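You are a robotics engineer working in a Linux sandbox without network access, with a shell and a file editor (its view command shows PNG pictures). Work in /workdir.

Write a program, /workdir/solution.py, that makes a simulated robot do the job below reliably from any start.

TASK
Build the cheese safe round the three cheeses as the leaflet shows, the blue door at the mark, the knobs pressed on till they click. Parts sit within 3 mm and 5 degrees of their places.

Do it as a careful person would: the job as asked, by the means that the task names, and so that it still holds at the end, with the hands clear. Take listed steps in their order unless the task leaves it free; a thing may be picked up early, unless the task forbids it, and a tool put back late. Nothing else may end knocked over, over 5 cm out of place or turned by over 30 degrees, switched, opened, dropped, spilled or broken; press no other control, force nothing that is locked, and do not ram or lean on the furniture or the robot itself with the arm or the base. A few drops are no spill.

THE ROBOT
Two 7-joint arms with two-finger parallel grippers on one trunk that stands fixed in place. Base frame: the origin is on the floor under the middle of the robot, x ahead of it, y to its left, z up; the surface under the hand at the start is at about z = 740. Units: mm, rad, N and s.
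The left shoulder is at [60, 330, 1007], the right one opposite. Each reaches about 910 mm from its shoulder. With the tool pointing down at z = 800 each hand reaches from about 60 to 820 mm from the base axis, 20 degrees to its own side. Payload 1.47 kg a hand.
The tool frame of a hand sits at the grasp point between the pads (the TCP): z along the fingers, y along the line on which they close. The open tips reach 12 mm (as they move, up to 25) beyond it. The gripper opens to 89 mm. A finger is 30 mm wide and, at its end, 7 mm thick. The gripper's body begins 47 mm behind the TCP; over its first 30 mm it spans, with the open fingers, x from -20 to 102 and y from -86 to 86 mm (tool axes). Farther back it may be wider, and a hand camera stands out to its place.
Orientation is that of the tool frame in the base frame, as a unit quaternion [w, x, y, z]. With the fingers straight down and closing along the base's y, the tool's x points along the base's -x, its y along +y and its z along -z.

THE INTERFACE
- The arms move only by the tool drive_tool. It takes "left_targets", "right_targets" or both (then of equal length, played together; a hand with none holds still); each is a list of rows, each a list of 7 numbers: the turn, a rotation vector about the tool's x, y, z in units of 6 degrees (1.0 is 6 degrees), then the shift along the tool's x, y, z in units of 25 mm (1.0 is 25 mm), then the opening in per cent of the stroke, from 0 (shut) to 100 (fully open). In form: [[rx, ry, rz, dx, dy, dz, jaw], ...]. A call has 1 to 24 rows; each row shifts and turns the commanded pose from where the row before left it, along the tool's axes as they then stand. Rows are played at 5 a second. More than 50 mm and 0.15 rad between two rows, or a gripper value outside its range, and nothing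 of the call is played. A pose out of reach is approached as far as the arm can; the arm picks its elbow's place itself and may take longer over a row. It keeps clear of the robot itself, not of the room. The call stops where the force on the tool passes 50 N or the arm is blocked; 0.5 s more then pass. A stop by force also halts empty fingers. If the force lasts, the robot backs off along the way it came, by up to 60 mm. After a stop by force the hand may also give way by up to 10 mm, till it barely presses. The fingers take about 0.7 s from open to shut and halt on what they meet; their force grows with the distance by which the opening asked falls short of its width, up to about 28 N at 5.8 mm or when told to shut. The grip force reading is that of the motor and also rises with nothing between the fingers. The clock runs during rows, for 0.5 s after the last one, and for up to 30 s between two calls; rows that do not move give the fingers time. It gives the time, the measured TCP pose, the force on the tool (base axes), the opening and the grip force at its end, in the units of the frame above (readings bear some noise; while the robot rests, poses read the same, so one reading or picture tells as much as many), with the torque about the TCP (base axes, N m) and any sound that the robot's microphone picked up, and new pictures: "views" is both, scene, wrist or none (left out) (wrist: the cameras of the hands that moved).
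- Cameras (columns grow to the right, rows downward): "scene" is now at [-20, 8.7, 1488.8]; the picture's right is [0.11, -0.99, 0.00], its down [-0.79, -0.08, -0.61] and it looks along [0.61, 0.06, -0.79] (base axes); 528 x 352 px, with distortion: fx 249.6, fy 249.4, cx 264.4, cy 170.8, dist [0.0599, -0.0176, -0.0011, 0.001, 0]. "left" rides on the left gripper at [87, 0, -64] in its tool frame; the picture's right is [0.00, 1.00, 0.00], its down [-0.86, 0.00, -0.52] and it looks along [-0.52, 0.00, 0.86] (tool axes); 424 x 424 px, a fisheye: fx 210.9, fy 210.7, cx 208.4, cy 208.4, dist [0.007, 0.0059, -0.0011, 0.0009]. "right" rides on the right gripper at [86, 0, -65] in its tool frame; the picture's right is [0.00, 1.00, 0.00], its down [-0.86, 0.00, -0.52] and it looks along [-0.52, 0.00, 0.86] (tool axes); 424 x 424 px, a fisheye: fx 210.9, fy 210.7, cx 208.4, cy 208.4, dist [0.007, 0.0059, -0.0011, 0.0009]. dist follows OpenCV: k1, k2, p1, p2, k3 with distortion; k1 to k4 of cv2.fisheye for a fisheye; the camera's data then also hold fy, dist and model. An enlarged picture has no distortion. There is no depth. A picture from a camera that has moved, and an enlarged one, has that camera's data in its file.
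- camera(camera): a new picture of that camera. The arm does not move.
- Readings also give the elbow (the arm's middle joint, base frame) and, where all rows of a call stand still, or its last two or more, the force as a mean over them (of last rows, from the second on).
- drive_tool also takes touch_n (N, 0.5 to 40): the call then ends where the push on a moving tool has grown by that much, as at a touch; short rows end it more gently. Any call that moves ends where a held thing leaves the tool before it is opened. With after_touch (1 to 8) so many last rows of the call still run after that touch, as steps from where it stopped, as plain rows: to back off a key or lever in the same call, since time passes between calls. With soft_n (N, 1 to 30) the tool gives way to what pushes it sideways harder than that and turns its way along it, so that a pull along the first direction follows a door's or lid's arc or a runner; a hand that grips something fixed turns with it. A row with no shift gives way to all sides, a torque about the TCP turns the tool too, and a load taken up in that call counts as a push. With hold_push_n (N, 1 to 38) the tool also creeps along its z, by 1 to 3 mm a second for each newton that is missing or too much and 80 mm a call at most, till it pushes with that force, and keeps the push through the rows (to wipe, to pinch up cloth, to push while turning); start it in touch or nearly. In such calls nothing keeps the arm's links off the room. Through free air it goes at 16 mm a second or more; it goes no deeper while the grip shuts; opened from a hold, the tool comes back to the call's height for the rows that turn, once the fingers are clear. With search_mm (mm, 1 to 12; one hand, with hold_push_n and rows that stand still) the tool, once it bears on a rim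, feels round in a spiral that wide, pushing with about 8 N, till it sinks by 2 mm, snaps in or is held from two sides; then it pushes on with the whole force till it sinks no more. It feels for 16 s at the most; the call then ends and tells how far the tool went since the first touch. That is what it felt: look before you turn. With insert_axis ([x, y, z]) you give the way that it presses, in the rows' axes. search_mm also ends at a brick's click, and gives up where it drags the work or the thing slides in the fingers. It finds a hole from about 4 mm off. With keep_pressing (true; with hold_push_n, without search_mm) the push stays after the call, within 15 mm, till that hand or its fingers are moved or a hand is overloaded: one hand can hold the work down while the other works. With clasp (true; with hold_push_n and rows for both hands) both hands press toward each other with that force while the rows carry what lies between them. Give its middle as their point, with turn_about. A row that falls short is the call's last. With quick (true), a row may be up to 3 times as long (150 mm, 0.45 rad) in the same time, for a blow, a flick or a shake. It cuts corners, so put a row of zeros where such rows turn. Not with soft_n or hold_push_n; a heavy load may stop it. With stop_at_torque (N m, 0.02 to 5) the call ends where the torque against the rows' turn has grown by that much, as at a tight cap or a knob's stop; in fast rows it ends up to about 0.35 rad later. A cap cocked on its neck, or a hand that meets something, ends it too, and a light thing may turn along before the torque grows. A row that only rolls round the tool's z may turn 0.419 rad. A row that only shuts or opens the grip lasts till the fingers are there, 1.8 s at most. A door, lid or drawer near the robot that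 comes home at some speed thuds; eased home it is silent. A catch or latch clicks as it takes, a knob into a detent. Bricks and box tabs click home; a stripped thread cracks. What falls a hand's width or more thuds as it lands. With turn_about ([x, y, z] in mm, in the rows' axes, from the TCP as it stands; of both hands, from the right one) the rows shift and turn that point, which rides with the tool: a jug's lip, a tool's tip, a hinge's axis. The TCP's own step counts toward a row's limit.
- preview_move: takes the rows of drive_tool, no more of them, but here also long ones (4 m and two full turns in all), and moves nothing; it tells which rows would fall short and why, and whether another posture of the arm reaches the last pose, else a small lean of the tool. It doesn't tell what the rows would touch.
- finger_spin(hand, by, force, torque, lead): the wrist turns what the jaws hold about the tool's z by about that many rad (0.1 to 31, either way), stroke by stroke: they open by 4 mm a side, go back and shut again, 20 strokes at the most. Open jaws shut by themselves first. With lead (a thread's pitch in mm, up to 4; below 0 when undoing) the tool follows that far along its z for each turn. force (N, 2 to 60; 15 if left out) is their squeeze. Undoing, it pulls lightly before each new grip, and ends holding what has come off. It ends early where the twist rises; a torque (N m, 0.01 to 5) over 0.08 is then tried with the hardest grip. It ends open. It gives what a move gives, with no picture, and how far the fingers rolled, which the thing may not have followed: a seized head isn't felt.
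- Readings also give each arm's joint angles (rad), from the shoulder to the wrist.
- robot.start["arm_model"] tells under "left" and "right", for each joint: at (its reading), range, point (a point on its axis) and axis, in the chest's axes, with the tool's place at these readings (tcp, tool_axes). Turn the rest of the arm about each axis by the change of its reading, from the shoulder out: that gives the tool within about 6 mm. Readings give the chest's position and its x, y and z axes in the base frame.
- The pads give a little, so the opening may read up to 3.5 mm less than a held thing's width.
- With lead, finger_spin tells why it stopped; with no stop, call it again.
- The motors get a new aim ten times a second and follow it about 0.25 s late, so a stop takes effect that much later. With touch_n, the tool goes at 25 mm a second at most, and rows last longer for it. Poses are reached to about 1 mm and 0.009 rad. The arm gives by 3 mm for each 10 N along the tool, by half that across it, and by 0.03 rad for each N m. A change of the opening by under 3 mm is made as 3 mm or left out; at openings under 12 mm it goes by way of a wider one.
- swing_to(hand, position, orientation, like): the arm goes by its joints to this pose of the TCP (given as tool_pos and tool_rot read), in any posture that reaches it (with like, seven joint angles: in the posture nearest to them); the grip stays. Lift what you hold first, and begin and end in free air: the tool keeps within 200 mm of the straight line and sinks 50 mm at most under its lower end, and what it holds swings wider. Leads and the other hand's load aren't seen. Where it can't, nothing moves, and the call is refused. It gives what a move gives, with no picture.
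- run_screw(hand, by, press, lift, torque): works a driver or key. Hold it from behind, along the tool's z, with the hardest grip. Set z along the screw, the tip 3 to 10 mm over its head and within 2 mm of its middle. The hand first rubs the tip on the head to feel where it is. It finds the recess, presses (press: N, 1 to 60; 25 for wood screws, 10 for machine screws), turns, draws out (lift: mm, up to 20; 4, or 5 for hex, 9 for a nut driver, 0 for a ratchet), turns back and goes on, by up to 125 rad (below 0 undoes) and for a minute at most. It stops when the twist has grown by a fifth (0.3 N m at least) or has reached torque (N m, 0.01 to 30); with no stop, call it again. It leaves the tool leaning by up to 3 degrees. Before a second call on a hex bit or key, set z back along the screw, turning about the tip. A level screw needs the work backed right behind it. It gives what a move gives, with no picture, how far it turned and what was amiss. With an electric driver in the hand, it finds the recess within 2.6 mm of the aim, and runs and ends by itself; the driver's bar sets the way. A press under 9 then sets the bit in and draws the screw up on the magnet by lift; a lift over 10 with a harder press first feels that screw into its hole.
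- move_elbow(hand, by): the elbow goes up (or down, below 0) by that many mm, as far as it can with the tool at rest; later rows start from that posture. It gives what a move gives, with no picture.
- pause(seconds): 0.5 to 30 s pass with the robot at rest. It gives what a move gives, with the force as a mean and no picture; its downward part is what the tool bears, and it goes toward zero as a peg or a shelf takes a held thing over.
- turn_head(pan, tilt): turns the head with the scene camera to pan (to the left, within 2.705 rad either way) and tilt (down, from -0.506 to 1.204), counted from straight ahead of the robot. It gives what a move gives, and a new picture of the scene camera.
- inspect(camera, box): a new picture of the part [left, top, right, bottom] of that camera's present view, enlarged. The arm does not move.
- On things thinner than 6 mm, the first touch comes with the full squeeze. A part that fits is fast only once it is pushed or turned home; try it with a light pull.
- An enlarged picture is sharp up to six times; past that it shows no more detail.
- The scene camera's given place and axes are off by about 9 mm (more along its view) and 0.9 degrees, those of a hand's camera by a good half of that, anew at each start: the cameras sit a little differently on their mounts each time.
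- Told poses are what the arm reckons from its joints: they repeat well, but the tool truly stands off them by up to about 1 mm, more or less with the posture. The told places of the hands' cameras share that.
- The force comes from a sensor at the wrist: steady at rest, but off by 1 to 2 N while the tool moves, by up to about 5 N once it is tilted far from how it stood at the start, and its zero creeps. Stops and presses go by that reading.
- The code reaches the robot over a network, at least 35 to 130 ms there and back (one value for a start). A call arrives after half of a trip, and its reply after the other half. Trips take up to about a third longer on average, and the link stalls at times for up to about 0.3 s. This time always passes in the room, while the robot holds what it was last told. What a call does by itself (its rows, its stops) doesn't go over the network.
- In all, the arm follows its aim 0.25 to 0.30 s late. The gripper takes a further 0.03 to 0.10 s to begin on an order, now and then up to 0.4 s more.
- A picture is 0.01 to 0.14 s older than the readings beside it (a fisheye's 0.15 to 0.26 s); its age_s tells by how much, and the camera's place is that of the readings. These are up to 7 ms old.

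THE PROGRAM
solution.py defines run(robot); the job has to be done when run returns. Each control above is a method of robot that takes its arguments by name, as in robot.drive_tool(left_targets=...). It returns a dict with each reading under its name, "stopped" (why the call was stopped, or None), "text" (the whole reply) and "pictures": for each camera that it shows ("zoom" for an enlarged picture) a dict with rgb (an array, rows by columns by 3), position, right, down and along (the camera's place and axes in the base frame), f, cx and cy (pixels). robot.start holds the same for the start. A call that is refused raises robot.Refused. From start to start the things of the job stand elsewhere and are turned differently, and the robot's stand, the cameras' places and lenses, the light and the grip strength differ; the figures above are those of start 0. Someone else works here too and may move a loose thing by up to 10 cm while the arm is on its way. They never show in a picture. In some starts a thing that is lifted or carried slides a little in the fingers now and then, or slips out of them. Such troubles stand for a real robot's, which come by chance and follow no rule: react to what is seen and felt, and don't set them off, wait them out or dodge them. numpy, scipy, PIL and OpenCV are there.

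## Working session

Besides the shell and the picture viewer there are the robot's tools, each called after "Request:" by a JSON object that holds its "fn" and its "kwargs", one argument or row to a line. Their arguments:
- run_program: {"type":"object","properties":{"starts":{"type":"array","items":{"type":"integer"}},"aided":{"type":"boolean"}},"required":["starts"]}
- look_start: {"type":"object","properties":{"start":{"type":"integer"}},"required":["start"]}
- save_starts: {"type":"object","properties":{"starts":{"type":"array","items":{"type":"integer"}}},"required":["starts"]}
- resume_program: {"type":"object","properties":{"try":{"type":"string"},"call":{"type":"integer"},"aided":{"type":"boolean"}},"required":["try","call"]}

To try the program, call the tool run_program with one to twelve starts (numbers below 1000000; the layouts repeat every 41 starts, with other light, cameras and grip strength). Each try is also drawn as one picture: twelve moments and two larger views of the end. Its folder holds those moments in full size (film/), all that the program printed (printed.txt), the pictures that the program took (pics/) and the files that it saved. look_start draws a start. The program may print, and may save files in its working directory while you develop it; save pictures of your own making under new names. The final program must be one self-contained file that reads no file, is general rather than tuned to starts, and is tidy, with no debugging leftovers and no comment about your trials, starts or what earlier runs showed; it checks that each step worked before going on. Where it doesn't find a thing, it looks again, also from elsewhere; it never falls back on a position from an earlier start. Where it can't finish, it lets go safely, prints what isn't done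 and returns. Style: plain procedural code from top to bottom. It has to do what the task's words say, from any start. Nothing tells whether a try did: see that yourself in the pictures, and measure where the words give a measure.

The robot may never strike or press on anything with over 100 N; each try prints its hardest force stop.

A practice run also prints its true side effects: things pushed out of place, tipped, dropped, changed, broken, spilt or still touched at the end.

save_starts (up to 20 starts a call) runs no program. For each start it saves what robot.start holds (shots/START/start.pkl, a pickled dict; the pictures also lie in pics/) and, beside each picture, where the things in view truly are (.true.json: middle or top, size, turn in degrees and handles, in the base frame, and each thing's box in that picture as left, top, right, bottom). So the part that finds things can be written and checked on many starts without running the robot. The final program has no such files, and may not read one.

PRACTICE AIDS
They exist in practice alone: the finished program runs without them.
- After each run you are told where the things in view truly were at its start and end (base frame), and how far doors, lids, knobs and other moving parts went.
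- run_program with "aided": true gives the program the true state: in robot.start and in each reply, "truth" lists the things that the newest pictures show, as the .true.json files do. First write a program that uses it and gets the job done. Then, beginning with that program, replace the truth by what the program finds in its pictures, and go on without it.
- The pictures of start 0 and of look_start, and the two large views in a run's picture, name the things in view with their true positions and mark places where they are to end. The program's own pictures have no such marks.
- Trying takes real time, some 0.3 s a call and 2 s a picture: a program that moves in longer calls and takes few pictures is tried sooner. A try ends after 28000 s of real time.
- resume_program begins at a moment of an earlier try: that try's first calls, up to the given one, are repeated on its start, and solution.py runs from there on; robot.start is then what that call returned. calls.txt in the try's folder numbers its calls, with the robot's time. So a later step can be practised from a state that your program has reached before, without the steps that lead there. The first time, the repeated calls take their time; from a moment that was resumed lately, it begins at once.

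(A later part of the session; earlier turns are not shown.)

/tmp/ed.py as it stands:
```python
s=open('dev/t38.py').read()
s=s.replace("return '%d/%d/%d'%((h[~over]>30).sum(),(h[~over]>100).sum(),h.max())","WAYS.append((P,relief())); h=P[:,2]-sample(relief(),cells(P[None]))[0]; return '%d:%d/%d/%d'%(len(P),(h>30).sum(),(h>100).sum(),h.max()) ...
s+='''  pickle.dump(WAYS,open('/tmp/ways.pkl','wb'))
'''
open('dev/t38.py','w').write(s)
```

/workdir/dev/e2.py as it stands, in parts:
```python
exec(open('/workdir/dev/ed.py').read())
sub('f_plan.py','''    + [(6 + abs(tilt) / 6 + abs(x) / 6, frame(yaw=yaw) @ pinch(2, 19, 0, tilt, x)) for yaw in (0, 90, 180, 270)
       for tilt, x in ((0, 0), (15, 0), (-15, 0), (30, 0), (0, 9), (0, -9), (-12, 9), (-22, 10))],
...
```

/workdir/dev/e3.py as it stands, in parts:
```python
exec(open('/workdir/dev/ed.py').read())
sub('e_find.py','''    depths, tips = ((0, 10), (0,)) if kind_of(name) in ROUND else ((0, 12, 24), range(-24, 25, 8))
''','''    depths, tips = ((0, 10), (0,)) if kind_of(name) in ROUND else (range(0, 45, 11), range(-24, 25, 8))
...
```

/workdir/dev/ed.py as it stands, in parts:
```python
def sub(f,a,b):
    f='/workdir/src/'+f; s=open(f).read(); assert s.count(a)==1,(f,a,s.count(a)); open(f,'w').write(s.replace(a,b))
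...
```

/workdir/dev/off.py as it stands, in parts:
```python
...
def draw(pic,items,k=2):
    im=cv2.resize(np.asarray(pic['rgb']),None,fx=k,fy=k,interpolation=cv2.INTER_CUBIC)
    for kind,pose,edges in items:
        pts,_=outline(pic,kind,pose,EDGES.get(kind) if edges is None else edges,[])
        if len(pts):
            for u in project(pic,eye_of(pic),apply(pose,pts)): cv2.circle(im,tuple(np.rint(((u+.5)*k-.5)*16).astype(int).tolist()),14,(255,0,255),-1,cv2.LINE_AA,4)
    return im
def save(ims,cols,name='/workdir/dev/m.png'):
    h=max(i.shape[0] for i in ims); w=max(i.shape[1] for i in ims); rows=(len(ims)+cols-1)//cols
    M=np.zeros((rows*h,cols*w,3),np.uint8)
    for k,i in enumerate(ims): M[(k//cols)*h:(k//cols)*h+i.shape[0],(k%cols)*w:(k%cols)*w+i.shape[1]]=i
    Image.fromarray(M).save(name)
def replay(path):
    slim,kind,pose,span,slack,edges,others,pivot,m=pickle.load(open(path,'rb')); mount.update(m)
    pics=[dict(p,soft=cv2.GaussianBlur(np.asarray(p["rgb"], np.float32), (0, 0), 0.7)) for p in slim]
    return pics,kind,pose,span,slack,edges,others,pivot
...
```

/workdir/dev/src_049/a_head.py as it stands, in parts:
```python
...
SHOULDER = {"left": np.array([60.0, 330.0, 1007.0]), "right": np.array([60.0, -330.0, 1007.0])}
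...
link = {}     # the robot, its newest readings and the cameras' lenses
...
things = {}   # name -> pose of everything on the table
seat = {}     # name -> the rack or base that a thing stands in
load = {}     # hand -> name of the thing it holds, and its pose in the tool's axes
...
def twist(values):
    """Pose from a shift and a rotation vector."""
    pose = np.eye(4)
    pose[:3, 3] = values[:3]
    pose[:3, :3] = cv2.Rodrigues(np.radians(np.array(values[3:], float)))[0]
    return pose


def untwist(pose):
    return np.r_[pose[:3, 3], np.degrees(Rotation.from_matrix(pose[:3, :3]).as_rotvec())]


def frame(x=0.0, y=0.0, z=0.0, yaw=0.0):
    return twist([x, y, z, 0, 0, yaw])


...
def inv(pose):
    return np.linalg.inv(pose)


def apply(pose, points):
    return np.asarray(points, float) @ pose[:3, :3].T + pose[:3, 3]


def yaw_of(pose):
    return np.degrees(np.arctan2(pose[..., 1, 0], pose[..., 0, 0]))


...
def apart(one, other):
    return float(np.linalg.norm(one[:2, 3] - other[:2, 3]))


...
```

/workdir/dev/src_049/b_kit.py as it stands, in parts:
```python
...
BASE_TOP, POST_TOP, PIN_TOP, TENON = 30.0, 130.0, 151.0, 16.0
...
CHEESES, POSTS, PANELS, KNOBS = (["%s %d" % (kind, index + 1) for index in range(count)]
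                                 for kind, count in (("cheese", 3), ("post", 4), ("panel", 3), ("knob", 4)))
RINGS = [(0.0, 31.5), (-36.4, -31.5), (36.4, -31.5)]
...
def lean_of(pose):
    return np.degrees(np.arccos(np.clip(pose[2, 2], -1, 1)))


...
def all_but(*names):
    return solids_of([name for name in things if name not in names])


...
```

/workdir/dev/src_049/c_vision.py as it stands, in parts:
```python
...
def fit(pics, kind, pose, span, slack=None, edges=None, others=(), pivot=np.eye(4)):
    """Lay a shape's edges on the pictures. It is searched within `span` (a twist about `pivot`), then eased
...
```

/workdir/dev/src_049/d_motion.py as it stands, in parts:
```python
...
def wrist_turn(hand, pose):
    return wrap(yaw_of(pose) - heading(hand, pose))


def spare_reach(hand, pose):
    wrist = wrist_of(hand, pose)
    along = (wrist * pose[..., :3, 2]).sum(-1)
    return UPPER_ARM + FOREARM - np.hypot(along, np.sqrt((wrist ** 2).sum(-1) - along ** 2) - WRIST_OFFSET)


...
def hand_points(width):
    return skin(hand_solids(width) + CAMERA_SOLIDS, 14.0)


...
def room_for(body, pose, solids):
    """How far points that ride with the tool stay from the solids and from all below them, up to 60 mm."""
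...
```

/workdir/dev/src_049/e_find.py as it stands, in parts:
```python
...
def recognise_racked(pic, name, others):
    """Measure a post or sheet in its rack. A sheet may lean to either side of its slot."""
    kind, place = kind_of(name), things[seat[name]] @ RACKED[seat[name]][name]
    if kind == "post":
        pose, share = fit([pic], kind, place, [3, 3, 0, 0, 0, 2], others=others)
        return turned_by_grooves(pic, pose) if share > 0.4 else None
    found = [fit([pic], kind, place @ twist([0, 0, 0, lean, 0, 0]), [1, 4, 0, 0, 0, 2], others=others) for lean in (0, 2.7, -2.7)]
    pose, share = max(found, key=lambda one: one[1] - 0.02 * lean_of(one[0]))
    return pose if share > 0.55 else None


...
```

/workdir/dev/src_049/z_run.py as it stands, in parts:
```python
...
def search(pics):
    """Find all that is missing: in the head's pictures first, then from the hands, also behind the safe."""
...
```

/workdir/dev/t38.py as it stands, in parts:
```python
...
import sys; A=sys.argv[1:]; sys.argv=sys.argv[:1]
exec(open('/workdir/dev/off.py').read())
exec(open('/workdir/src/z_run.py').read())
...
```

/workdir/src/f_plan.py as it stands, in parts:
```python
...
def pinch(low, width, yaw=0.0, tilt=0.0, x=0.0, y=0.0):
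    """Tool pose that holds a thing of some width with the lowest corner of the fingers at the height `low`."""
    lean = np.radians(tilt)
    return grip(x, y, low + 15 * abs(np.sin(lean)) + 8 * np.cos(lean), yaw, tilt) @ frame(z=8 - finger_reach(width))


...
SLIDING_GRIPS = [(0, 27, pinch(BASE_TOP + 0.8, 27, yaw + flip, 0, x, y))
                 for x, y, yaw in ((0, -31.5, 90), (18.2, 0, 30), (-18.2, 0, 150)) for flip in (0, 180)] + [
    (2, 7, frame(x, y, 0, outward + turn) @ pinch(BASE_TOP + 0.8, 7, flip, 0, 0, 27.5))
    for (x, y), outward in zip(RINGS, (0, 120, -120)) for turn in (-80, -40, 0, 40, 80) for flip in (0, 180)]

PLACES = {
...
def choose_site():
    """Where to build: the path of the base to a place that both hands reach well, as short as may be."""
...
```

View /workdir/runs/049_start34/film.png

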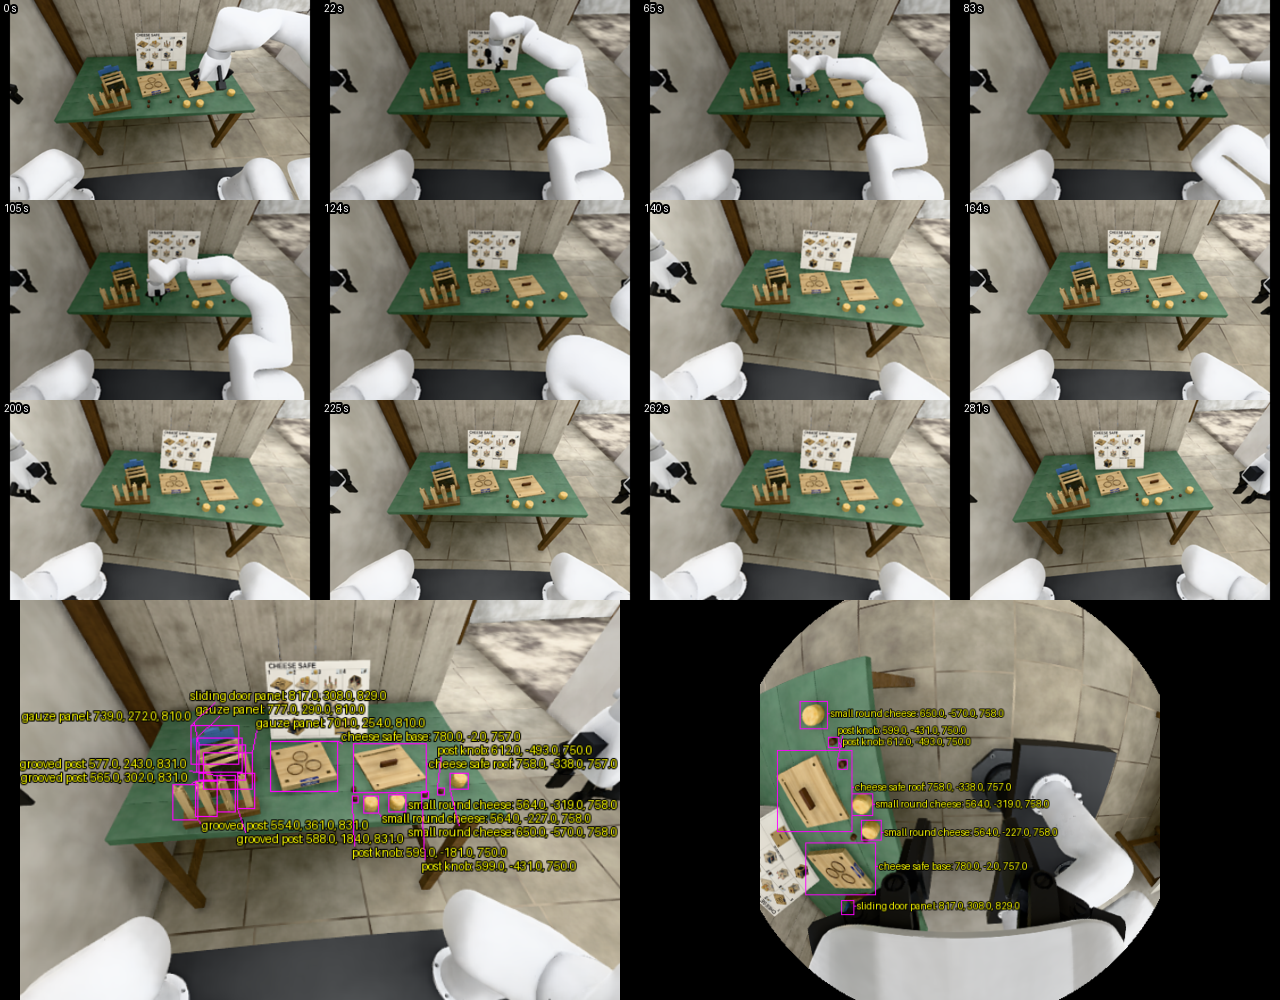

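```bash
cd /workdir && cat > dev/addlay.py <<'EOF'
# add layouts from state_01 of runs
import pickle,glob,re
L=pickle.load(open('/workdir/dev/layouts.pkl','rb'))
for f in sorted(glob.glob('/workdir/runs/04[49]_*/state_01.pkl')):
    s=int(re.search(r'start(\d+)',f).group(1))
    if s<41 and s not in L:
        st=pickle.load(open(f,'rb')); L[s]=(st['things'],st['seat'],st['link']['edge'])
pickle.dump(L,open('/workdir/dev/layouts.pkl','wb')); print(sorted(L))
EOF
python dev/addlay.py; cat > dev/t40.py <<'EOF'
exec(open('/workdir/dev/p2.py').read().split("if __name__")[0])
s=34
things.update(L[s][0]); seat.update(L[s][1]); link['edge']=L[s][2]; print(link['edge'])
for n,p in things.items(): print(n,p[:2,3],round(yaw_of(p)))
path=choose_site(); print([p[:2,3].round() for p in path])
solids = all_but("base", *CHEESES, *KNOBS)
o=[]
for hand in SHOULDER:
  for cost,width,grasp in SLIDING_GRIPS:
    P=np.array(path)@grasp
    o.append((spare_reach(hand,P).min(),hand,width,grasp[:2,3].round(),round(yaw_of(grasp)),np.abs(wrist_turn(hand,P)).max().round(),[round(room_for(hand_points(width+20),p,solids)) for p in P[::2]]))
for x in sorted(o,key=lambda x:-x[0])[:14]: print(x)
EOF
python dev/t40.py; python dev/p2.py 34 36 40
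```

```text
[0, 1, 2, 3, 4, 5, 6, 7, 8, 9, 10, 11, 12, 13, 14, 15, 16, 17, 18, 19, 20, 21, 22, 23, 24, 25, 26, 27, 28, 29, 30, 31, 32, 33, 34, 35, 36, 37, 38, 39, 40]
(np.float64(-0.007142857142857143), np.float64(503.7142857142857))
base [780.63  -0.93] -77
roof [ 760.16 -336.49] 103
post rack [569.58 272.77] -79
post 1 [552.01 361.03] -79
post 2 [563.72 302.19] -79
post 3 [575.44 243.34] -79
post 4 [587.15 184.5 ] -79
panel rack [756.34 282.5 ] -65
panel 1 [699.26 255.84] -65
panel 2 [737.32 273.61] -65
panel 3 [775.37 291.38] -65
door [813.43 309.15] -65
leaflet [930. -87.] -77
cheese 1 [ 564. -228.] 0
cheese 2 [ 654. -570.] 0
cheese 3 [ 564. -318.] 0
knob 1 [612.  30.] 0
knob 2 [ 645. -183.] 0
knob 3 [ 600. -123.] 0
knob 4 [567.  36.] 0
[array([781.,  -1.]), array([766.,  -0.]), array([751.,   1.]), array([735.,   2.]), array([720.,   3.]), array([705.,   4.]), array([690.,   5.]), array([675.,   5.]), array([660.,   6.]), array([645.,   7.]), array([630.,   8.]), array([615.,   9.]), array([600.,  10.])]
(np.float64(4.341426725949532), 'left', 7, array([-46., -57.]), 160, np.float64(108.0), [56, 56, 60, 48, 29, 19, 18])
(np.float64(4.341426725949532), 'left', 7, array([-46., -57.]), -20, np.float64(80.0), [60, 60, 60, 60, 60, 60, 60])
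(np.float64(3.3851716991745207), 'left', 7, array([-60., -45.]), 120, np.float64(66.0), [60, 60, 60, 55, 45, 43, 46])
(np.float64(3.3851716991745207), 'left', 7, array([-60., -45.]), -60, np.float64(122.0), [60, 60, 60, 55, 45, 43, 46])
(np.float64(-3.829029301045466), 'right', 7, array([ 46., -57.]), -160, np.float64(101.0), [60, 60, 60, 60, 60, 60, 60])
(np.float64(-3.829029301045466), 'right', 7, array([ 46., -57.]), 20, np.float64(101.0), [60, 60, 60, 60, 60, 60, 60])
(np.float64(-6.891964013298548), 'right', 7, array([ 27., -57.]), 160, np.float64(60.0), [60, 60, 60, 60, 60, 60, 60])
(np.float64(-6.891964013298548), 'right', 7, array([ 27., -57.]), -20, np.float64(143.0), [60, 60, 60, 60, 60, 60, 60])
(np.float64(-7.329434148298105), 'left', 7, array([-27., -57.]), -160, np.float64(149.0), [60, 60, 60, 51, 44, 51, 60])
(np.float64(-7.329434148298105), 'left', 7, array([-27., -57.]), 20, np.float64(39.0), [60, 60, 60, 60, 60, 60, 60])
(np.float64(-9.709895726039349), 'left', 7, array([-63., -27.]), 80, np.float64(25.0), [50, 60, 60, 60, 45, 35, 28])
(np.float64(-9.709895726039349), 'left', 7, array([-63., -27.]), -100, np.float64(163.0), [60, 60, 60, 60, 45, 35, 28])
(np.float64(-13.775029733631754), 'right', 7, array([ 60., -45.]), -120, np.float64(143.0), [60, 60, 60, 60, 60, 60, 60])
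(np.float64(-13.775029733631754), 'right', 7, array([ 60., -45.]), 60, np.float64(59.0), [60, 60, 60, 60, 60, 60, 60])
34 site [600.  10.] yaw -90 turn -13 strain 34.4 slide 100.0 None None blk 3 6s | ch: 4 4 4 po: 10 3 3 3 pa: 16X 8 18X ro: 6 kn: 7 9 6 6 do: 24E
36 site [530.  50.] yaw -90 turn -11 strain 2.7 slide 0.1 right 27 blk 4 3s | ch: 4 4 4 po: 5 3 2 2 pa: 4 5 12X ro: 6 kn: 5 9 5 6 do: 5
40 site [530.  40.] yaw 180 turn 3 strain 26.2 slide 0.0 right 27 blk 3 2s | ch: 4 4 4 po: 5 3 2 2 pa: 5 5 16X ro: 11 kn: 5 8 6 6 do: 24E
```

```bash
cd /workdir && cat > /tmp/e1.py <<'EOF'
exec(open('/workdir/dev/ed.py').read())
sub('f_plan.py','''    (2, 7, frame(x, y, 0, outward + turn) @ pinch(BASE_TOP + 0.8, 7, flip, 0, 0, 27.5))
    for (x, y), outward in zip(RINGS, (0, 120, -120)) for turn in (-80, -40, 0, 40, 80) for flip in (0, 180)]
''','''    (2 + tilt / 8, 7, frame(x, y, 0, outward + turn) @ frame(0, 27.5, 0, flip) @ pinch(BASE_TOP + 0.8, 7, 0, tilt, tilt / 3))
    for (x, y), outward in zip(RINGS, (0, 120, -120)) for turn in (-80, -40, 0, 40, 80) for flip in (0, 180)
    for tilt in (0, 12, 22)]
''')
EOF
python /tmp/e1.py; python dev/t40.py | tail -14; python dev/p2.py 34;  for r in 36 40 50; do W=200 dev/log.sh 049_start$r 22 22 | head -42; done
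```

```text
(np.float64(68.43753179251723), 'left', 7, array([-63., -26.]), 80, np.float64(29.0), [60, 60, 60, 48, 36, 28, 28])
(np.float64(66.55344689081471), 'left', 7, array([-26., -57.]), 20, np.float64(45.0), [60, 60, 60, 57, 46, 39, 43])
(np.float64(55.30590199806352), 'left', 7, array([-53., -10.]), 40, np.float64(27.0), [59, 58, 60, 45, 28, 21, 19])
(np.float64(54.8521108327958), 'right', 7, array([ 63., -26.]), 100, np.float64(22.0), [60, 60, 60, 60, 60, 60, 60])
(np.float64(54.41421634652147), 'right', 7, array([ 61., -44.]), 60, np.float64(68.0), [60, 60, 60, 60, 60, 60, 60])
(np.float64(45.526579380494695), 'right', 7, array([-61., -44.]), 120, np.float64(15.0), [60, 60, 60, 60, 54, 55, 52])
(np.float64(35.32954596036757), 'left', 7, array([-61., -44.]), 120, np.float64(73.0), [60, 60, 60, 60, 54, 55, 52])
(np.float64(35.21904263432509), 'left', 7, array([-63., -26.]), 80, np.float64(27.0), [60, 60, 60, 55, 39, 30, 28])
(np.float64(35.179001009722015), 'left', 7, array([-27., -57.]), 20, np.float64(42.0), [60, 60, 60, 60, 60, 60, 60])
(np.float64(34.39797872527595), 'right', 7, array([ 26., -57.]), 160, np.float64(66.0), [60, 60, 60, 60, 60, 60, 60])
(np.float64(27.440961018169105), 'left', 7, array([-45., -58.]), -20, np.float64(90.0), [60, 60, 50, 36, 28, 25, 28])
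(np.float64(25.703942124344394), 'right', 7, array([-47., -57.]), 160, np.float64(60.0), [60, 60, 60, 60, 50, 41, 42])
(np.float64(25.508573428272598), 'right', 7, array([ 60., -45.]), 60, np.float64(64.0), [60, 60, 60, 60, 60, 60, 60])
(np.float64(22.410508992736027), 'left', 7, array([-60., -45.]), 120, np.float64(70.0), [60, 60, 60, 58, 50, 49, 53])
34 site [600.  10.] yaw -90 turn -13 strain 34.4 slide 4.5 right 7 blk 3 1s | ch: 4 4 4 po: 10 3 3 3 pa: 16X 8 18X ro: 6 kn: 7 9 6 6 do: 24E
## step 22 install door
 [542] grasp cost 4.8 left door at [698.25 279.78 746.] tilt 0
 [547] fit#345 panel rack d[-0.06 0.48 -0.04 0 0.02 -0.04] share 0.91 at [636.1 286.53 739.96] -96.2
 [547] fit#346 panel rack d[-0.06 0.48 -0.04 0 0.02 -0.04] share 0.91 at [636.1 286.53 739.96] -96.2
 [547] fit#347 panel rack d[0 0 -0.03 0 0.02 -0.] share 0.91 at [636.1 286.53 739.97] -96.2
 [547] fit#348 panel rack d[0.75 -0.67 0.02 0.01 0.02 -0.] share 0.67 at [634.86 274.85 740.02] -96.1
 [547] fit#349 panel rack d[0.01 0 0 0.01 0.02 0.] share 0.63 at [634.86 274.84 740.] -96.1
 [547] fit#350 panel rack d[-0.98 1.7 0.09 0.01 0.01 0.01] share 0.74 at [637.41 298.32 740.09] -96.1
 [547] fit#351 panel rack d[-0.04 0.01 0.1 0.01 0 0.02] share 0.74 at [637.42 298.35 740.1] -96.1
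 [547] fit#352 panel rack d[-1.24 4.14 -0.17 0 0.03 -0.01] share 0.49 at [628.86 287.31 739.83] -96.2
 [547] fit#353 panel rack d[0 0.01 -0.16 0 0.03 0.] share 0.50 at [628.87 287.31 739.84] -96.2
 [547] fit#354 panel rack d[-0.36 3.01 -0.08 0 0.02 0.01] share 0.31 at [627.64 275.55 739.92] -96.1
 [547] fit#355 panel rack d[0.01 0 -0.08 0 0.02 0.] share 0.32 at [627.65 275.55 739.92] -96.1
 [547] fit#356 panel rack d[-2.21 5.41 0.05 0 0 0.06] share 0.37 at [630.23 299.14 740.05] -96.1
 [547] fit#357 panel rack d[0.01 -0.01 0.04 0 0 -0.01] share 0.38 at [630.22 299.13 740.04] -96.1
 [547] fit#358 panel rack d[1.56 -3.49 -0.31 0 0 0.02] share 0.54 at [642.97 285.35 739.69] -96.1
 [547] fit#359 panel rack d[0 0 -0.31 0 0 0.] share 0.56 at [642.97 285.35 739.69] -96.1
 [547] fit#360 panel rack d[2. -4.63 -0.19 0.01 0.01 -0.01] share 0.32 at [641.79 274.02 739.81] -96.2
 [547] fit#361 panel rack d[0 0.01 -0.16 0.01 0.01 0.01] share 0.34 at [641.81 274.02 739.84] -96.1
 [547] fit#362 panel rack d[0.18 -2.23 -0.08 0.01 0 0.02] share 0.38 at [644.37 297.58 739.92] -96.1
 [547] fit#363 panel rack d[0 0 -0.09 0.01 0 0.] share 0.40 at [644.37 297.58 739.91] -96.1
 [549] fit#364 door d[0.08 2.56 0 0 0 0.18] share 0.47 at [701.26 279.39 746.] -96.0
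 [549] fit#365 door d[-0.3 4.17 0 0 0 -0.] share 0.34 at [702.9 279.59 746.2] -96.2
 [549] fit#366 door d[0.12 -3.25 0 0 0 -0.39] share 0.52 at [695.49 279.97 746.15] -96.6
 [551] follow panel rack False [636.1 286.53] -> [636.1 286.53]
!! [551] t=906.9 TROUBLE ('the door is not where it was',) in locate < pick_up < install < persist < persist < build
 [560] fit#367 roof d[0.09 0.61 0.21 0.03 0.01 -0.21] share 1.00 at [528.68 50.93 900.21] -89.6
 [560] fit#368 roof d[0.09 0.61 0.21 0.03 0.01 -0.21] share 1.00 at [528.68 50.93 900.21] -89.6
 [560] fit#369 roof d[0 0 0.21 0.03 0.01 0.] share 1.00 at [528.68 50.93 900.21] -89.6
 [560] fit#370 post rack d[-0.45 -0.42 -0.23 0 -0.02 -0.05] share 0.98 at [463.69 342.59 739.77] -86.4
 [560] fit#371 post rack d[-0.46 -0.42 -0.23 0 -0.02 -0.05] share 0.98 at [463.7 342.6 739.77] -86.4
 [560] fit#372 post rack d[0 0 -0.23 0 -0.02 0.] share 0.98 at [463.69 342.59 739.77] -86.4
 [560] fit#373 panel rack d[0.05 -0.98 -0.06 0.05 0.01 -0.03] share 0.99 at [635.12 286.59 739.94] -96.2
 [560] fit#374 panel rack d[0.05 -0.98 -0.05 0.04 0.01 -0.03] share 0.99 at [635.11 286.59 739.95] -96.2
 [560] fit#375 panel rack d[0 0 -0.05 0.04 0.01 -0.] share 0.99 at [635.11 286.59 739.95] -96.2
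 [560] grasp cost 2.8 left door at [698.73 279.74 746.] tilt 0
 [563] fit#376 panel rack d[-0.02 -0.32 -0.06 0.01 0.05 -0.02] share 0.88 at [635.78 286.59 739.94] -96.2
 [563] fit#377 panel rack d[-0.02 -0.32 -0.05 0.01 0.06 -0.04] share 0.89 at [635.78 286.59 739.95] -96.2
 [563] fit#378 panel rack d[0 0 -0.06 0.01 0.05 0.01] share 0.88 at [635.78 286.59 739.94] -96.2
 [563] fit#379 panel rack d[0.85 -1.49 -0.03 0.01 0.03 -0.01] share 0.66 at [634.53 274.85 739.97] -96.2
 [563] fit#380 panel rack d[-0.01 0 -0.04 0.01 0.03 -0.] share 0.62 at [634.52 274.86 739.96] -96.2
 [563] fit#381 panel rack d[-0.8 0.93 0.15 0.01 0.01 -0.01] share 0.71 at [637.1 298.22 740.15] -96.2
## step 22 install door
 [516] grasp cost 23.9 left door at [793.22 217.78 746.] tilt 16
 [521] fit#318 panel rack d[0.03 -0.09 -0.4 0.01 0 -0.04] share 0.96 at [733.84 239.08 739.6] -109.8
 [521] fit#319 panel rack d[0.04 -0.09 -0.39 0.01 0 -0.04] share 0.96 at [733.84 239.08 739.61] -109.8
 [521] fit#320 panel rack d[0 0 -0.4 0.01 0 0.] share 0.96 at [733.84 239.08 739.6] -109.8
 [523] fit#321 door d[-0.02 2.93 0 0 0 0.12] share 0.54 at [795.88 216.77 746.] -109.7
 [523] fit#322 door d[-0.32 4.53 0 0 0 -0.05] share 0.39 at [797.49 216.51 746.21] -109.8
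 [523] fit#323 door d[-0.01 -3.37 0 0 0 -0.02] share 0.54 at [789.95 218.89 746.16] -109.8
 [525] follow panel rack False [733.84 239.08] -> [733.84 239.08]
!! [525] t=838.8 TROUBLE ('the door is not where it was',) in locate < pick_up < install < persist < persist < build
 [534] fit#324 roof d[-0.39 0.17 0.43 -0.03 0.02 -0.2] share 1.00 at [530.53 41.16 900.43] -179.7
 [534] fit#325 roof d[-0.37 0.17 0.45 -0.03 0.02 -0.19] share 1.00 at [530.51 41.15 900.45] -179.7
 [534] fit#326 roof d[-0.01 0 0.43 -0.03 0.02 0.] share 1.00 at [530.52 41.16 900.43] -179.7
 [534] fit#327 post rack d[-0.11 1.19 -0.08 0 0 0.04] share 0.99 at [524.82 386.64 739.92] -84.0
 [534] fit#328 post rack d[-0.13 1.22 -0.12 0 0 0.05] share 0.99 at [524.85 386.67 739.88] -84.0
 [534] fit#329 post rack d[0 0 -0.11 0 0 0.] share 0.99 at [524.85 386.66 739.89] -84.0
 [534] fit#330 panel rack d[-0.45 1.4 0.01 0 0.01 0.17] share 0.98 at [735.31 239.03 740.01] -109.6
 [534] fit#331 panel rack d[-0.48 1.42 -0.02 0 0.01 0.16] share 0.98 at [735.34 239.05 739.98] -109.6
 [534] fit#332 panel rack d[0.04 -0.02 0.03 0.01 0.01 0.] share 0.99 at [735.31 239.02 740.03] -109.6
 [534] grasp cost 21.9 left door at [793.12 217.74 746.] tilt 16
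 [537] fit#333 panel rack d[0.4 -0.07 -0.19 0.02 0.01 0.04] share 0.97 at [733.64 238.73 739.81] -109.8
 [537] fit#334 panel rack d[0.4 -0.07 -0.19 0.02 0.01 0.04] share 0.97 at [733.64 238.73 739.81] -109.8
 [537] fit#335 panel rack d[0 -0.01 -0.21 0.02 0 0.] share 0.97 at [733.63 238.73 739.79] -109.8
 [539] fit#336 door d[-0.03 2.99 0 0 0 0.1] share 0.52 at [795.75 216.45 746.] -109.7
 [539] fit#337 door d[0.05 4.58 0 0 0 0.] share 0.34 at [797.22 215.84 746.22] -109.8
 [539] fit#338 door d[0.02 -3.29 0 0 0 -0.02] share 0.57 at [789.83 218.53 746.16] -109.8
 [541] follow panel rack False [733.64 238.73] -> [733.64 238.73]
!! [541] t=858.3 TROUBLE ('the door is not where it was',) in locate < pick_up < install < persist < persist < build
 [550] fit#339 roof d[0.12 -0.02 0.54 -0.04 0.03 -0.18] share 1.00 at [530.02 41.34 900.54] -179.7
 [550] fit#340 roof d[0.14 -0.02 0.55 -0.04 0.03 -0.18] share 1.00 at [530 41.34 900.55] -179.7
 [550] fit#341 roof d[-0.01 0 0.54 -0.04 0.03 -0.] share 1.00 at [530.01 41.34 900.54] -179.7
 [550] fit#342 post rack d[-0.32 0.75 -0.06 0.01 0 0.04] share 1.00 at [524.37 386.81 739.94] -84.0
 [550] fit#343 post rack d[-0.32 0.77 -0.08 0.01 0 0.04] share 1.00 at [524.38 386.82 739.92] -84.0
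 [550] fit#344 post rack d[0 0 -0.08 0.01 0 0.] share 1.00 at [524.38 386.82 739.92] -84.0
 [550] fit#345 panel rack d[-0.85 1.05 0.05 0.01 0.02 0.11] share 1.00 at [734.91 239.17 740.05] -109.7
 [550] fit#346 panel rack d[-0.85 1.06 0.04 0.01 0.02 0.11] share 1.00 at [734.92 239.17 740.04] -109.7
 [550] fit#347 panel rack d[0.01 0 0.06 0.03 0.02 -0.] share 1.00 at [734.92 239.16 740.06] -109.7
 [550] grasp cost 21.8 left door at [792.93 217.43 746.] tilt 16
 [553] fit#348 panel rack d[-0.2 0.03 -0.24 -0.02 0 -0.02] share 0.98 at [733.73 238.91 739.76] -109.8
 [553] fit#349 panel rack d[-0.2 0.03 -0.24 -0.02 0 -0.02] share 0.98 at [733.73 238.9 739.76] -109.8
 [553] fit#350 panel rack d[0 0 -0.24 -0.02 0 -0.] share 0.98 at [733.73 238.91 739.76] -109.8
 [555] fit#351 door d[-0.09 2.99 0 0 0 0.14] share 0.51 at [795.86 216.66 746.] -109.6
## step 22 install door
 [584] grasp cost 24.4 left door at [776.47 281.74 746.] tilt 24
 [589] fit#409 panel rack d[-0.59 -0.09 0.15 0.02 0.02 0.07] share 0.97 at [716.72 302.01 740.15] -108.1
 [589] fit#410 panel rack d[-0.59 -0.09 0.15 0.02 0.02 0.07] share 0.98 at [716.72 302.01 740.15] -108.1
 [589] fit#411 panel rack d[0 0 0.15 0.02 0.02 -0.] share 0.97 at [716.72 302.01 740.15] -108.1
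 [591] fit#412 door d[-0.28 2.7 0 0 0 0.08] share 0.52 at [779.25 281.83 746.] -108.0
 [591] fit#413 door d[0.01 2.22 0 0 0 0.04] share 0.28 at [778.7 281.71 746.1] -108.1
 [591] fit#414 door d[0.25 -3.56 0 0 0 -0.03] share 0.42 at [773.14 283.28 746.17] -108.2
 [593] follow panel rack False [716.72 302.01] -> [716.72 302.01]
!! [593] t=951.0 TROUBLE ('the door is not where it was',) in locate < pick_up < install < persist < persist < build
 [602] fit#415 roof d[-0.58 -0.07 0.17 -0.01 -0.03 -0.19] share 0.90 at [609.5 9.63 900.17] 74.9
 [602] fit#416 roof d[-0.59 -0.06 0.18 -0.01 -0.03 -0.19] share 0.90 at [609.5 9.63 900.18] 74.9
 [602] fit#417 roof d[0.02 -0.02 0.16 -0.01 -0.03 0.] share 0.91 at [609.52 9.64 900.16] 74.9
 [602] fit#418 post rack d[0.96 -1.25 -0.2 0.02 -0.02 0.26] share 0.96 at [549.35 292.03 739.8] -96.3
 [602] fit#419 post rack d[0.96 -1.26 -0.19 0.02 -0.02 0.26] share 0.96 at [549.33 292.03 739.81] -96.3
 [602] fit#420 post rack d[0.01 -0.01 -0.18 0.02 -0.02 0.] share 0.96 at [549.33 292.02 739.82] -96.3
 [602] fit#421 panel rack d[1.29 -1.38 -0.17 0.03 0.02 0.29] share 0.95 at [715.01 301.21 739.83] -107.8
 [602] fit#422 panel rack d[1.29 -1.37 -0.18 0.03 0.02 0.29] share 0.95 at [715.02 301.21 739.82] -107.8
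 [602] fit#423 panel rack d[0.01 0 -0.18 0.03 0.02 -0.] share 0.95 at [715.02 301.21 739.82] -107.8
 [602] fit#424 panel rack d[-9.17 -4.79 -0.19 0.03 0.02 0.29] share 0.94 at [715.03 301.21 739.81] -107.8
 [602] fit#425 panel rack d[0.01 -0.01 -0.18 0.03 0.02 0.] share 0.95 at [715.02 301.21 739.82] -107.8
 [602] fit#426 panel rack d[-4.65 1.84 -0.04 0.01 0.02 0.32] share 0.71 at [719.92 316.85 739.96] -107.8
 [602] fit#427 panel rack d[0.02 0 0 0.03 0.01 -0.] share 0.71 at [719.91 316.83 740.] -107.8
 [602] fit#428 panel rack d[-2.15 9.08 -0.2 0.02 0.02 0.29] share 0.94 at [715.02 301.22 739.8] -107.8
 [602] fit#429 panel rack d[0.01 0 -0.18 0.03 0.02 -0.] share 0.95 at [715.02 301.21 739.82] -107.8
 [602] fit#430 panel rack d[-0.4 5.61 -0.07 0.01 0 0.29] share 0.64 at [711.18 289.64 739.93] -107.8
 [602] fit#431 panel rack d[0.03 -0.02 -0.02 0.02 -0.01 -0.] share 0.65 at [711.16 289.62 739.98] -107.8
 [602] fit#432 panel rack d[8.36 5.44 -0.11 0 0.02 0.29] share 0.65 at [708.29 303.37 739.89] -107.8
 [602] fit#433 panel rack d[0 0.03 -0.14 0 0.01 -0.01] share 0.64 at [708.32 303.36 739.86] -107.8
 [602] fit#434 panel rack d[4.76 -5.02 -0.08 0 0.02 0.28] share 0.62 at [721.47 299.05 739.92] -107.8
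 [602] fit#435 panel rack d[0.02 -0.01 -0.06 0 0.01 -0.01] share 0.62 at [721.46 299.03 739.94] -107.9
 [602] fit#436 panel rack d[-5.81 4.22 -0.08 -0.02 0 0.29] share 0.62 at [733.54 295.21 739.92] -107.8
 [602] fit#437 panel rack d[-0.01 0.01 -0.06 -0.01 0 -0.01] share 0.63 at [733.55 295.21 739.94] -107.8
 [602] fit#438 panel rack d[-1.21 -8.61 -0.02 0.02 0.02 0.31] share 0.71 at [719.92 316.84 739.98] -107.8
 [602] fit#439 panel rack d[0.02 -0.01 0 0.03 0.01 0.] share 0.72 at [719.9 316.82 740.] -107.8
 [602] grasp cost 22.4 left door at [776.6 282.41 746.] tilt 24
 [605] fit#440 panel rack d[-0.05 0.17 0.26 0 0.01 0.03] share 0.98 at [716.9 302. 740.26] -108.1
 [605] fit#441 panel rack d[-0.06 0.17 0.26 0 0.01 0.03] share 0.98 at [716.9 302.01 740.26] -108.1
 [605] fit#442 panel rack d[0 0 0.26 0 0.01 0.] share 0.98 at [716.9 302.01 740.26] -108.1
 [607] fit#443 door d[-0.25 2.75 0 0 0 0.07] share 0.56 at [779.48 281.82 746.] -108.0
 [607] fit#444 door d[0.18 4.12 0 0 0 0.2] share 0.35 at [780.64 280.98 746.19] -107.9
 [607] fit#445 door d[0.42 -3.51 0 0 0 -0.05] share 0.41 at [773.33 283.12 746.17] -108.1
```

```bash
cd /workdir && cat > dev/t41.py <<'EOF'
exec(open('/workdir/dev/off.py').read())
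ims=[]
for f in ('049_start36/fit364','049_start40/fit321','049_start50/fit412'):
    pics,kind,pose,span,slack,edges,others,pivot=replay(f'/workdir/runs/{f}.pkl')
    Q,sh=fit(pics,kind,pose,span,slack,edges,others,pivot)
    ims.append(draw(pics[0],[(kind,Q,None)],1.4)); print(sh,pics[0]['rgb'].shape)
save(ims,3)
EOF
python dev/t41.py; grep -h "fit#.* door d" runs/04[49]_*/printed.txt | awk '{for(i=1;i<=NF;i++) if($i=="share") printf "%s ",$(i+1)}' | fold -w 200
```

```text
0.4666666666666667 (424, 424, 3)
0.5444444444444444 (424, 424, 3)
0.5238095238095238 (424, 424, 3)
0.45 0.84 0.45 0.98 0.48 0.90 0.27 0.90 0.66 0.43 0.69 0.80 0.58 0.34 0.48 0.88 0.51 0.77 0.35 0.98 0.39 0.26 0.88 0.89 0.52 0.85 0.34 0.93 0.54 0.85 0.25 0.93 0.41 0.94 0.46 0.86 0.65 0.47 0.71 0.83 
0.73 0.79 0.41 1.00 0.63 0.69 0.39 0.90 0.48 0.88 0.38 0.80 0.47 0.34 0.52 0.49 0.28 0.48 0.62 0.33 0.51 0.80 0.32 0.92 0.13 1.00 1.00 0.39 0.47 0.97 0.65 0.39 0.76 1.00 0.54 0.39 0.54 0.52 0.34 0.57 
0.51 0.36 0.54 0.49 0.33 0.57 0.86 0.52 0.28 0.42 0.56 0.35 0.41 0.90 0.46 0.77 0.34 1.00 
```

View /workdir/dev/m.png

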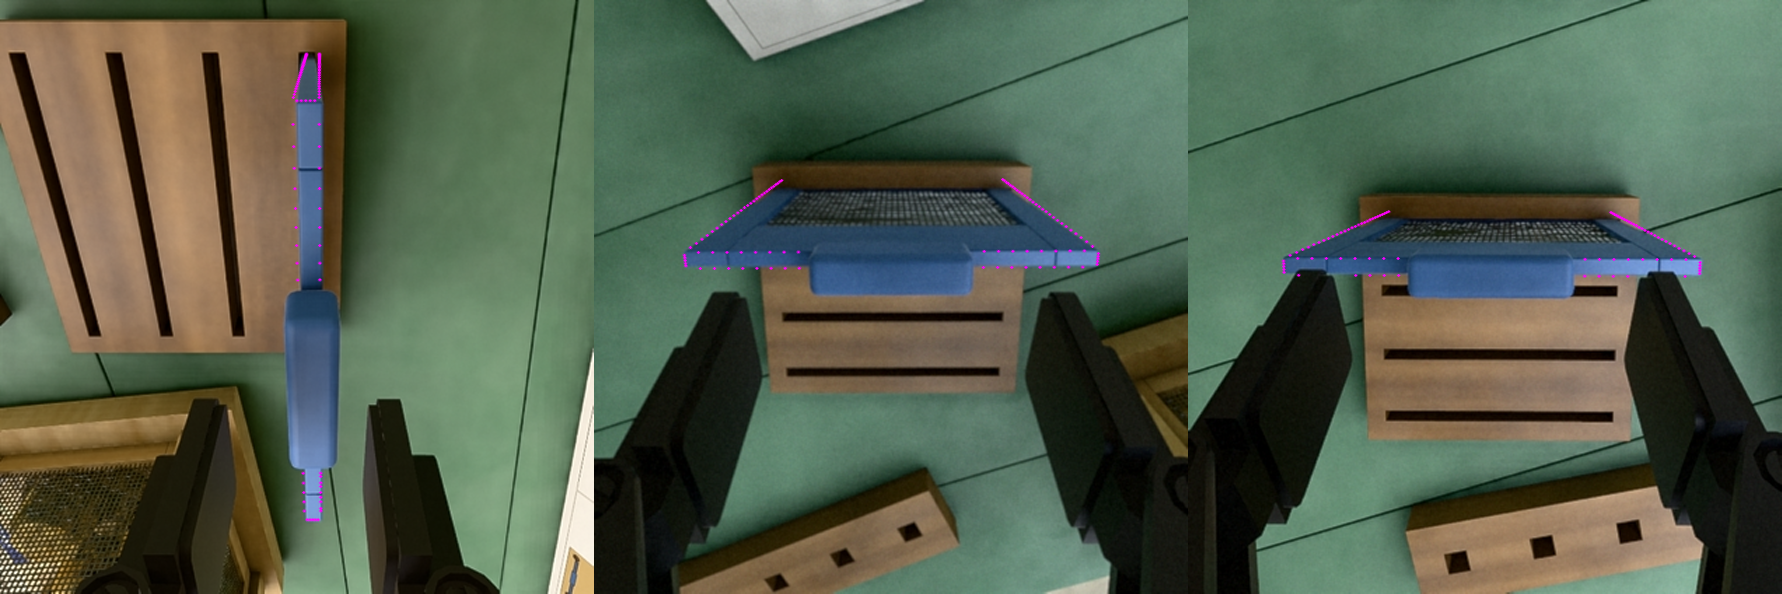

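```bash
cd /workdir && cat > dev/t42.py <<'EOF'
exec(open('/workdir/dev/off.py').read())
import re
for f in sorted(glob.glob('/workdir/runs/04[49]_*/printed.txt')):
    d=f[:-11]; lines=open(f).read().split('\n'); out=[]
    for i,l in enumerate(lines[:-2]):
        m=[re.search(r'fit#(\d+) (door|panel) d.* share (\S+)',x) for x in lines[i:i+3]]
        if all(m) and len({x.group(2) for x in m})==1 and not re.search(r'fit#(\d+) (door|panel) d',lines[i-1]):
            pics,kind,place,span,slack,edges,others,pivot=replay(f"{d}fit{int(m[0].group(1)):03d}.pkl")
            if kind=='panel' and len(out)>0: continue
            found=[fit(pics,kind,place@twist([0,0,0,lean,0,0]),[1,4,0,0,0,2],[1,4,0,0.5,0,2],others=others) for lean in (0,1.3,-1.3,2.7,-2.7)]
            pose,share=max(found,key=lambda one:one[1]-0.02*lean_of(one[0]))
            u=untwist(inv(place)@pose); top=apply(inv(place)@pose,[0,0,140])[1]
            out.append(f"{kind[0]} {max(float(x.group(3)) for x in m):.2f}>{share:.2f} y{u[1]:.1f} l{u[3]:.1f} t{top:.1f}")
    print(d[-12:],' | '.join(out))
EOF
python dev/t42.py
```

```text
044_start20/ p 1.00>1.00 y0.2 l0.0 t0.2 | d 0.84>0.83 y0.0 l2.6 t-6.3
044_start21/ p 1.00>1.00 y-0.1 l-0.0 t-0.1 | d 0.90>0.96 y0.3 l2.6 t-5.9
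044_start22/ 
044_start23/ p 1.00>1.00 y3.1 l1.3 t-0.1 | d 0.69>0.98 y0.8 l-1.4 t4.2
044_start24/ p 0.92>0.92 y0.6 l0.0 t0.6 | d 0.58>0.99 y0.2 l-1.2 t3.0
044_start25/ p 0.92>0.92 y-0.0 l-0.0 t-0.0 | d 0.77>0.82 y-0.9 l1.3 t-4.1
044_start26/ p 1.00>1.00 y-0.4 l0.0 t-0.4
044_start27/ p 0.97>0.97 y-6.1 l-2.7 t0.4 | d 0.88>0.98 y-0.5 l-2.3 t5.2
044_start28/ p 1.00>1.00 y0.1 l0.0 t0.1 | d 0.85>0.86 y0.6 l2.5 t-5.6
044_start29/ p 1.00>1.00 y0.2 l-0.0 t0.2 | d 0.85>0.81 y0.3 l2.5 t-5.8
044_start30/ 
044_start31/ p 0.85>0.85 y-0.3 l0.0 t-0.3 | d 0.94>0.94 y-0.0 l2.7 t-6.6
049_start15/ p 1.00>0.98 y0.1 l0.0 t0.1 | d 0.71>0.81 y-1.8 l-2.3 t3.7
049_start32/ p 1.00>1.00 y0.2 l0.0 t0.2 | d 0.79>0.79 y-1.0 l-0.1 t-0.7
049_start33/ p 0.86>0.86 y0.1 l0.0 t0.1 | d 0.69>0.83 y-0.3 l2.1 t-5.5
049_start34/ 
049_start35/ p 1.00>1.00 y-0.4 l0.0 t-0.4 | d 0.88>0.88 y0.6 l2.8 t-6.3
049_start36/ p 1.00>1.00 y0.1 l0.0 t0.1 | d 0.52>0.95 y0.0 l-1.3 t3.1 | d 0.49>0.96 y0.0 l-1.3 t3.1 | d 0.62>1.00 y0.1 l-1.3 t3.2
049_start37/ p 1.00>1.00 y-0.1 l0.0 t-0.1 | d 0.92>0.94 y0.0 l2.9 t-7.0
049_start38/ p 0.92>0.92 y0.1 l0.0 t0.1 | d 1.00>1.00 y0.7 l0.1 t0.4
049_start39/ p 0.92>0.92 y-0.0 l-0.0 t-0.0 | d 0.76>0.77 y-1.1 l-2.4 t4.8
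049_start40/ p 1.00>1.00 y0.1 l-0.0 t0.1 | d 0.54>0.89 y-0.5 l-1.4 t2.8 | d 0.57>0.90 y-0.4 l-1.3 t2.9 | d 0.54>0.83 y-0.4 l-1.3 t2.8 | d 0.57>0.86 y-0.5 l-1.3 t2.8
049_start50/ p 0.92>0.92 y-0.1 l-0.0 t-0.1 | d 0.52>0.91 y-0.4 l-1.3 t2.8 | d 0.56>0.92 y-0.3 l-1.3 t2.9
049_start56/ p 0.92>0.92 y-0.2 l-0.0 t-0.2 | d 0.77>0.76 y0.5 l2.9 t-6.5
```

```bash
cd /workdir && cat > /tmp/e1.py <<'EOF'
exec(open('/workdir/dev/ed.py').read())
sub('e_find.py','''    found = [fit([pic], kind, place @ twist([0, 0, 0, lean, 0, 0]), [1, 4, 0, 0, 0, 2], others=others) for lean in (0, 2.7, -2.7)]
    pose, share = max(found, key=lambda one: one[1] - 0.02 * lean_of(one[0]))
''','''    found = [fit([pic], kind, place @ twist([0, 0, 0, lean, 0, 0]), [1, 4, 0, 0, 0, 2], [1, 4, 0, 0.5, 0, 2], others=others)
             for lean in (0, 1.3, -1.3, 2.7, -2.7)]
    pose, share = max(found, key=lambda one: one[1] - 0.05 * apart(one[0], place))
''')
EOF
python /tmp/e1.py; sed -i 's/one\[1\]-0.02\*lean_of(one\[0\])/one[1]-0.05*apart(one[0],place)/' dev/t42.py; python dev/t42.py | grep -E "23/|27/|15/|32/|39/"; W=230 dev/log.sh 049_start32 10 12 | grep -v "fit#" | head -70
```

```text
044_start23/ p 1.00>0.92 y0.2 l-0.0 t0.2 | d 0.69>0.98 y0.8 l-1.4 t4.2
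044_start27/ p 0.97>0.91 y-0.0 l-0.0 t-0.0 | d 0.88>0.98 y-0.5 l-2.3 t5.2
049_start15/ p 1.00>0.98 y0.1 l0.0 t0.1 | d 0.71>0.77 y-0.0 l-1.3 t3.1
049_start32/ p 1.00>1.00 y0.2 l0.0 t0.2 | d 0.79>0.79 y-1.0 l-0.1 t-0.7
049_start39/ p 0.92>0.92 y-0.0 l-0.0 t-0.0 | d 0.76>0.77 y-1.1 l-2.4 t4.8
## step 10 install panel
 [241] grasp cost 4.0 left panel 1 at [644.57 304.89 746.] tilt 0
 [249] set_jaw t=444.5 ['left', 0.0] -> pos [642. 305.3 869.] F [-0.6 -0.1 0.8] w 5.9 g 25.0 
 [254] head#231 panel 1 slid [0.84 1.38 0.46 0.01 0.18 0.19] merit 0.92 
 [257] edge#232 panel 1 slid [0.02 -0.05 0 -0.23 0 -0.04] merit 0.72 
 mouth [0.12 -0.24 130 0 0 0.15] half 72.98
 [267] settle t=472.7 ['left'] -> pos [545. -30.7 1032.3] F [-0.3 0.4 0.4] w 5.9 g 25.1 miss [0.5 0.16 0.21] rot [0.09 0.09 -0.21]
 [277] dip t=480.9 ['left', 10.0] -> True pos [545.3 -30.7 1023.2] F [-0.8 0.1 0.3] w 5.9 g 24.7 
 [279] settle t=482.5 ['left'] -> pos [544.4 -30.9 1022.] F [0 0.1 0.] w 5.9 g 25.1 miss [-0.38 0.02 0.37] rot [0.13 0.17 0.37]
 [289] dip t=490.7 ['left', 10.0] -> True pos [544.1 -31.3 1011.6] F [-0.4 0.1 0.2] w 5.9 g 25.4 
 [292] lower t=499.4 ['left', 12.0] -> -0.46 pos [554.1 -29.1 893.] F [0.6 0.5 5.] w 5.9 g 24.6 
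 [293] set_jaw t=500.8 ['left', 22.0] -> pos [554. -29.1 892.9] F [-0.2 0 0.5] w 22.0 g 0.1 
== 10: call 296 t=503.1 real 935 q [0.65 0.5 -0.03]
## step 11 install panel
 [296] grasp cost 4.3 left panel 2 at [681.82 293.56 746.] tilt 0
 [304] set_jaw t=516.0 ['left', 0.0] -> pos [682.2 294.1 861.5] F [-0.5 -0.1 0.5] w 5.9 g 25.8 
 [308] head#261 panel 2 slid [1.32 -0.05 -0.52 -0.45 0.06 0.34] merit 0.94 
 [311] edge#262 panel 2 slid [-0.16 0.34 0 -0.2 0 -0.08] merit 0.71 
 mouth [-0.16 0 130 0 0 0.23] half 73.18
 [315] settle t=536.2 ['left'] -> pos [535.8 130 1024.5] F [-0.2 0 0.1] w 5.9 g 24.7 miss [-0.29 -0.31 0.4] rot [0.13 0.13 -0.19]
 [325] dip t=544.6 ['left', 10.0] -> True pos [535.6 129.9 1015.6] F [-0.2 -0.3 0.2] w 5.9 g 24.7 
 [329] settle t=547.9 ['left'] -> pos [534.4 131. 1014.1] F [-0.6 -0.1 0.1] w 5.9 g 25.2 miss [0.18 0.17 -0.1] rot [0.12 0.17 -0.31]
 [339] dip t=556.2 ['left', 10.0] -> True pos [533.4 131.1 1004.6] F [-0.4 -0.4 0.7] w 5.9 g 24.6 
 [342] lower t=565.1 ['left', 12.0] -> 6.7 pos [547.8 131.5 892.2] F [1.7 -0.2 -2.3] w 5.9 g 25.7 
!! [342] t=565.1 TROUBLE ('the panel does not go down its grooves',) in slide_home < put_panel < install < persist < persist < build
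 [345] head#268 panel 2 slid [1.25 0.01 -2. -0.05 -3.87 0.5] merit 0.95 
 [348] edge#269 panel 2 slid [-0.1 0.04 0 -0.18 0 -0.1] merit 0.78 
 mouth [0.1 -0.05 130 0 0 0.34] half 73.21
 [359] settle t=589.2 ['left'] -> pos [534.4 129.4 1024.7] F [-0.6 -0.1 0.6] w 5.9 g 25.5 miss [0.14 -0.59 0.39] rot [0.03 0.16 -0.13]
 [369] dip t=597.4 ['left', 10.0] -> True pos [534.2 130.2 1015.4] F [-0.3 0 0.7] w 5.9 g 25.6 
 [371] settle t=599.0 ['left'] -> pos [532.3 129.2 1014.] F [-0.4 0.1 0.4] w 5.9 g 25.1 miss [-0.18 0.04 0.05] rot [-0.1 0.21 0.44]
 [381] dip t=607.4 ['left', 10.0] -> True pos [532.5 129.4 1004.3] F [-0.3 -0.1 0.4] w 5.9 g 25.3 
 [384] lower t=616.0 ['left', 12.0] -> -1.52 pos [542. 130.7 884.2] F [1.1 0.1 4.9] w 5.9 g 25.0 
 [385] set_jaw t=617.7 ['left', 22.0] -> pos [542. 130.8 884.2] F [-0.3 -0.1 1.] w 22.0 g 0.1 
== 11: call 388 t=620.0 real 1165 q [0.49 0.16 -0.09]
## step 12 install panel
 [388] grasp cost 12.4 left panel 3 at [722.08 282.24 746.] tilt 7
 [396] set_jaw t=632.8 ['left', 0.0] -> pos [709.9 239.3 862.9] F [0.3 -0.4 2.3] w 5.9 g 25.4 
 [400] head#282 panel 3 slid [-0.59 -1.12 0.84 0.58 0.03 0.3] merit 0.92 
 [403] edge#283 panel 3 slid [0.13 0.79 0 0.12 0 0.07] merit 0.87 
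 mouth [-0.46 -0.45 130 0 0 -0.01] half 73.32
 [408] settle t=653.1 ['left'] -> pos [472.6 10.1 1030.] F [-0.2 0 0.3] w 5.9 g 25.2 miss [0.55 -0.26 0.07] rot [-0.08 0.16 0.29]
 [418] dip t=661.3 ['left', 10.0] -> True pos [472.6 10.3 1020.3] F [-0.1 0 0.8] w 5.9 g 25.2 
 [420] settle t=662.9 ['left'] -> pos [471.5 12.2 1019.1] F [0.2 0 0.5] w 5.9 g 24.9 miss [-0.14 0.16 0.11] rot [-0.05 -0.43 -0.2]
 [430] dip t=671.1 ['left', 10.0] -> True pos [471.3 12.7 1009.7] F [-0.1 -0.3 0.7] w 5.9 g 25.6 
 [433] lower t=680.0 ['left', 12.0] -> -0.8 pos [472.8 1.5 886.9] F [-1.5 1.5 7.3] w 5.9 g 25.4 
 [434] set_jaw t=681.5 ['left', 22.0] -> pos [472.7 1.5 887.] F [0 0.2 0.6] w 22.0 g 0.1 
== 12: call 437 t=683.8 real 1278 q [0.58 0.28 0.14]
```

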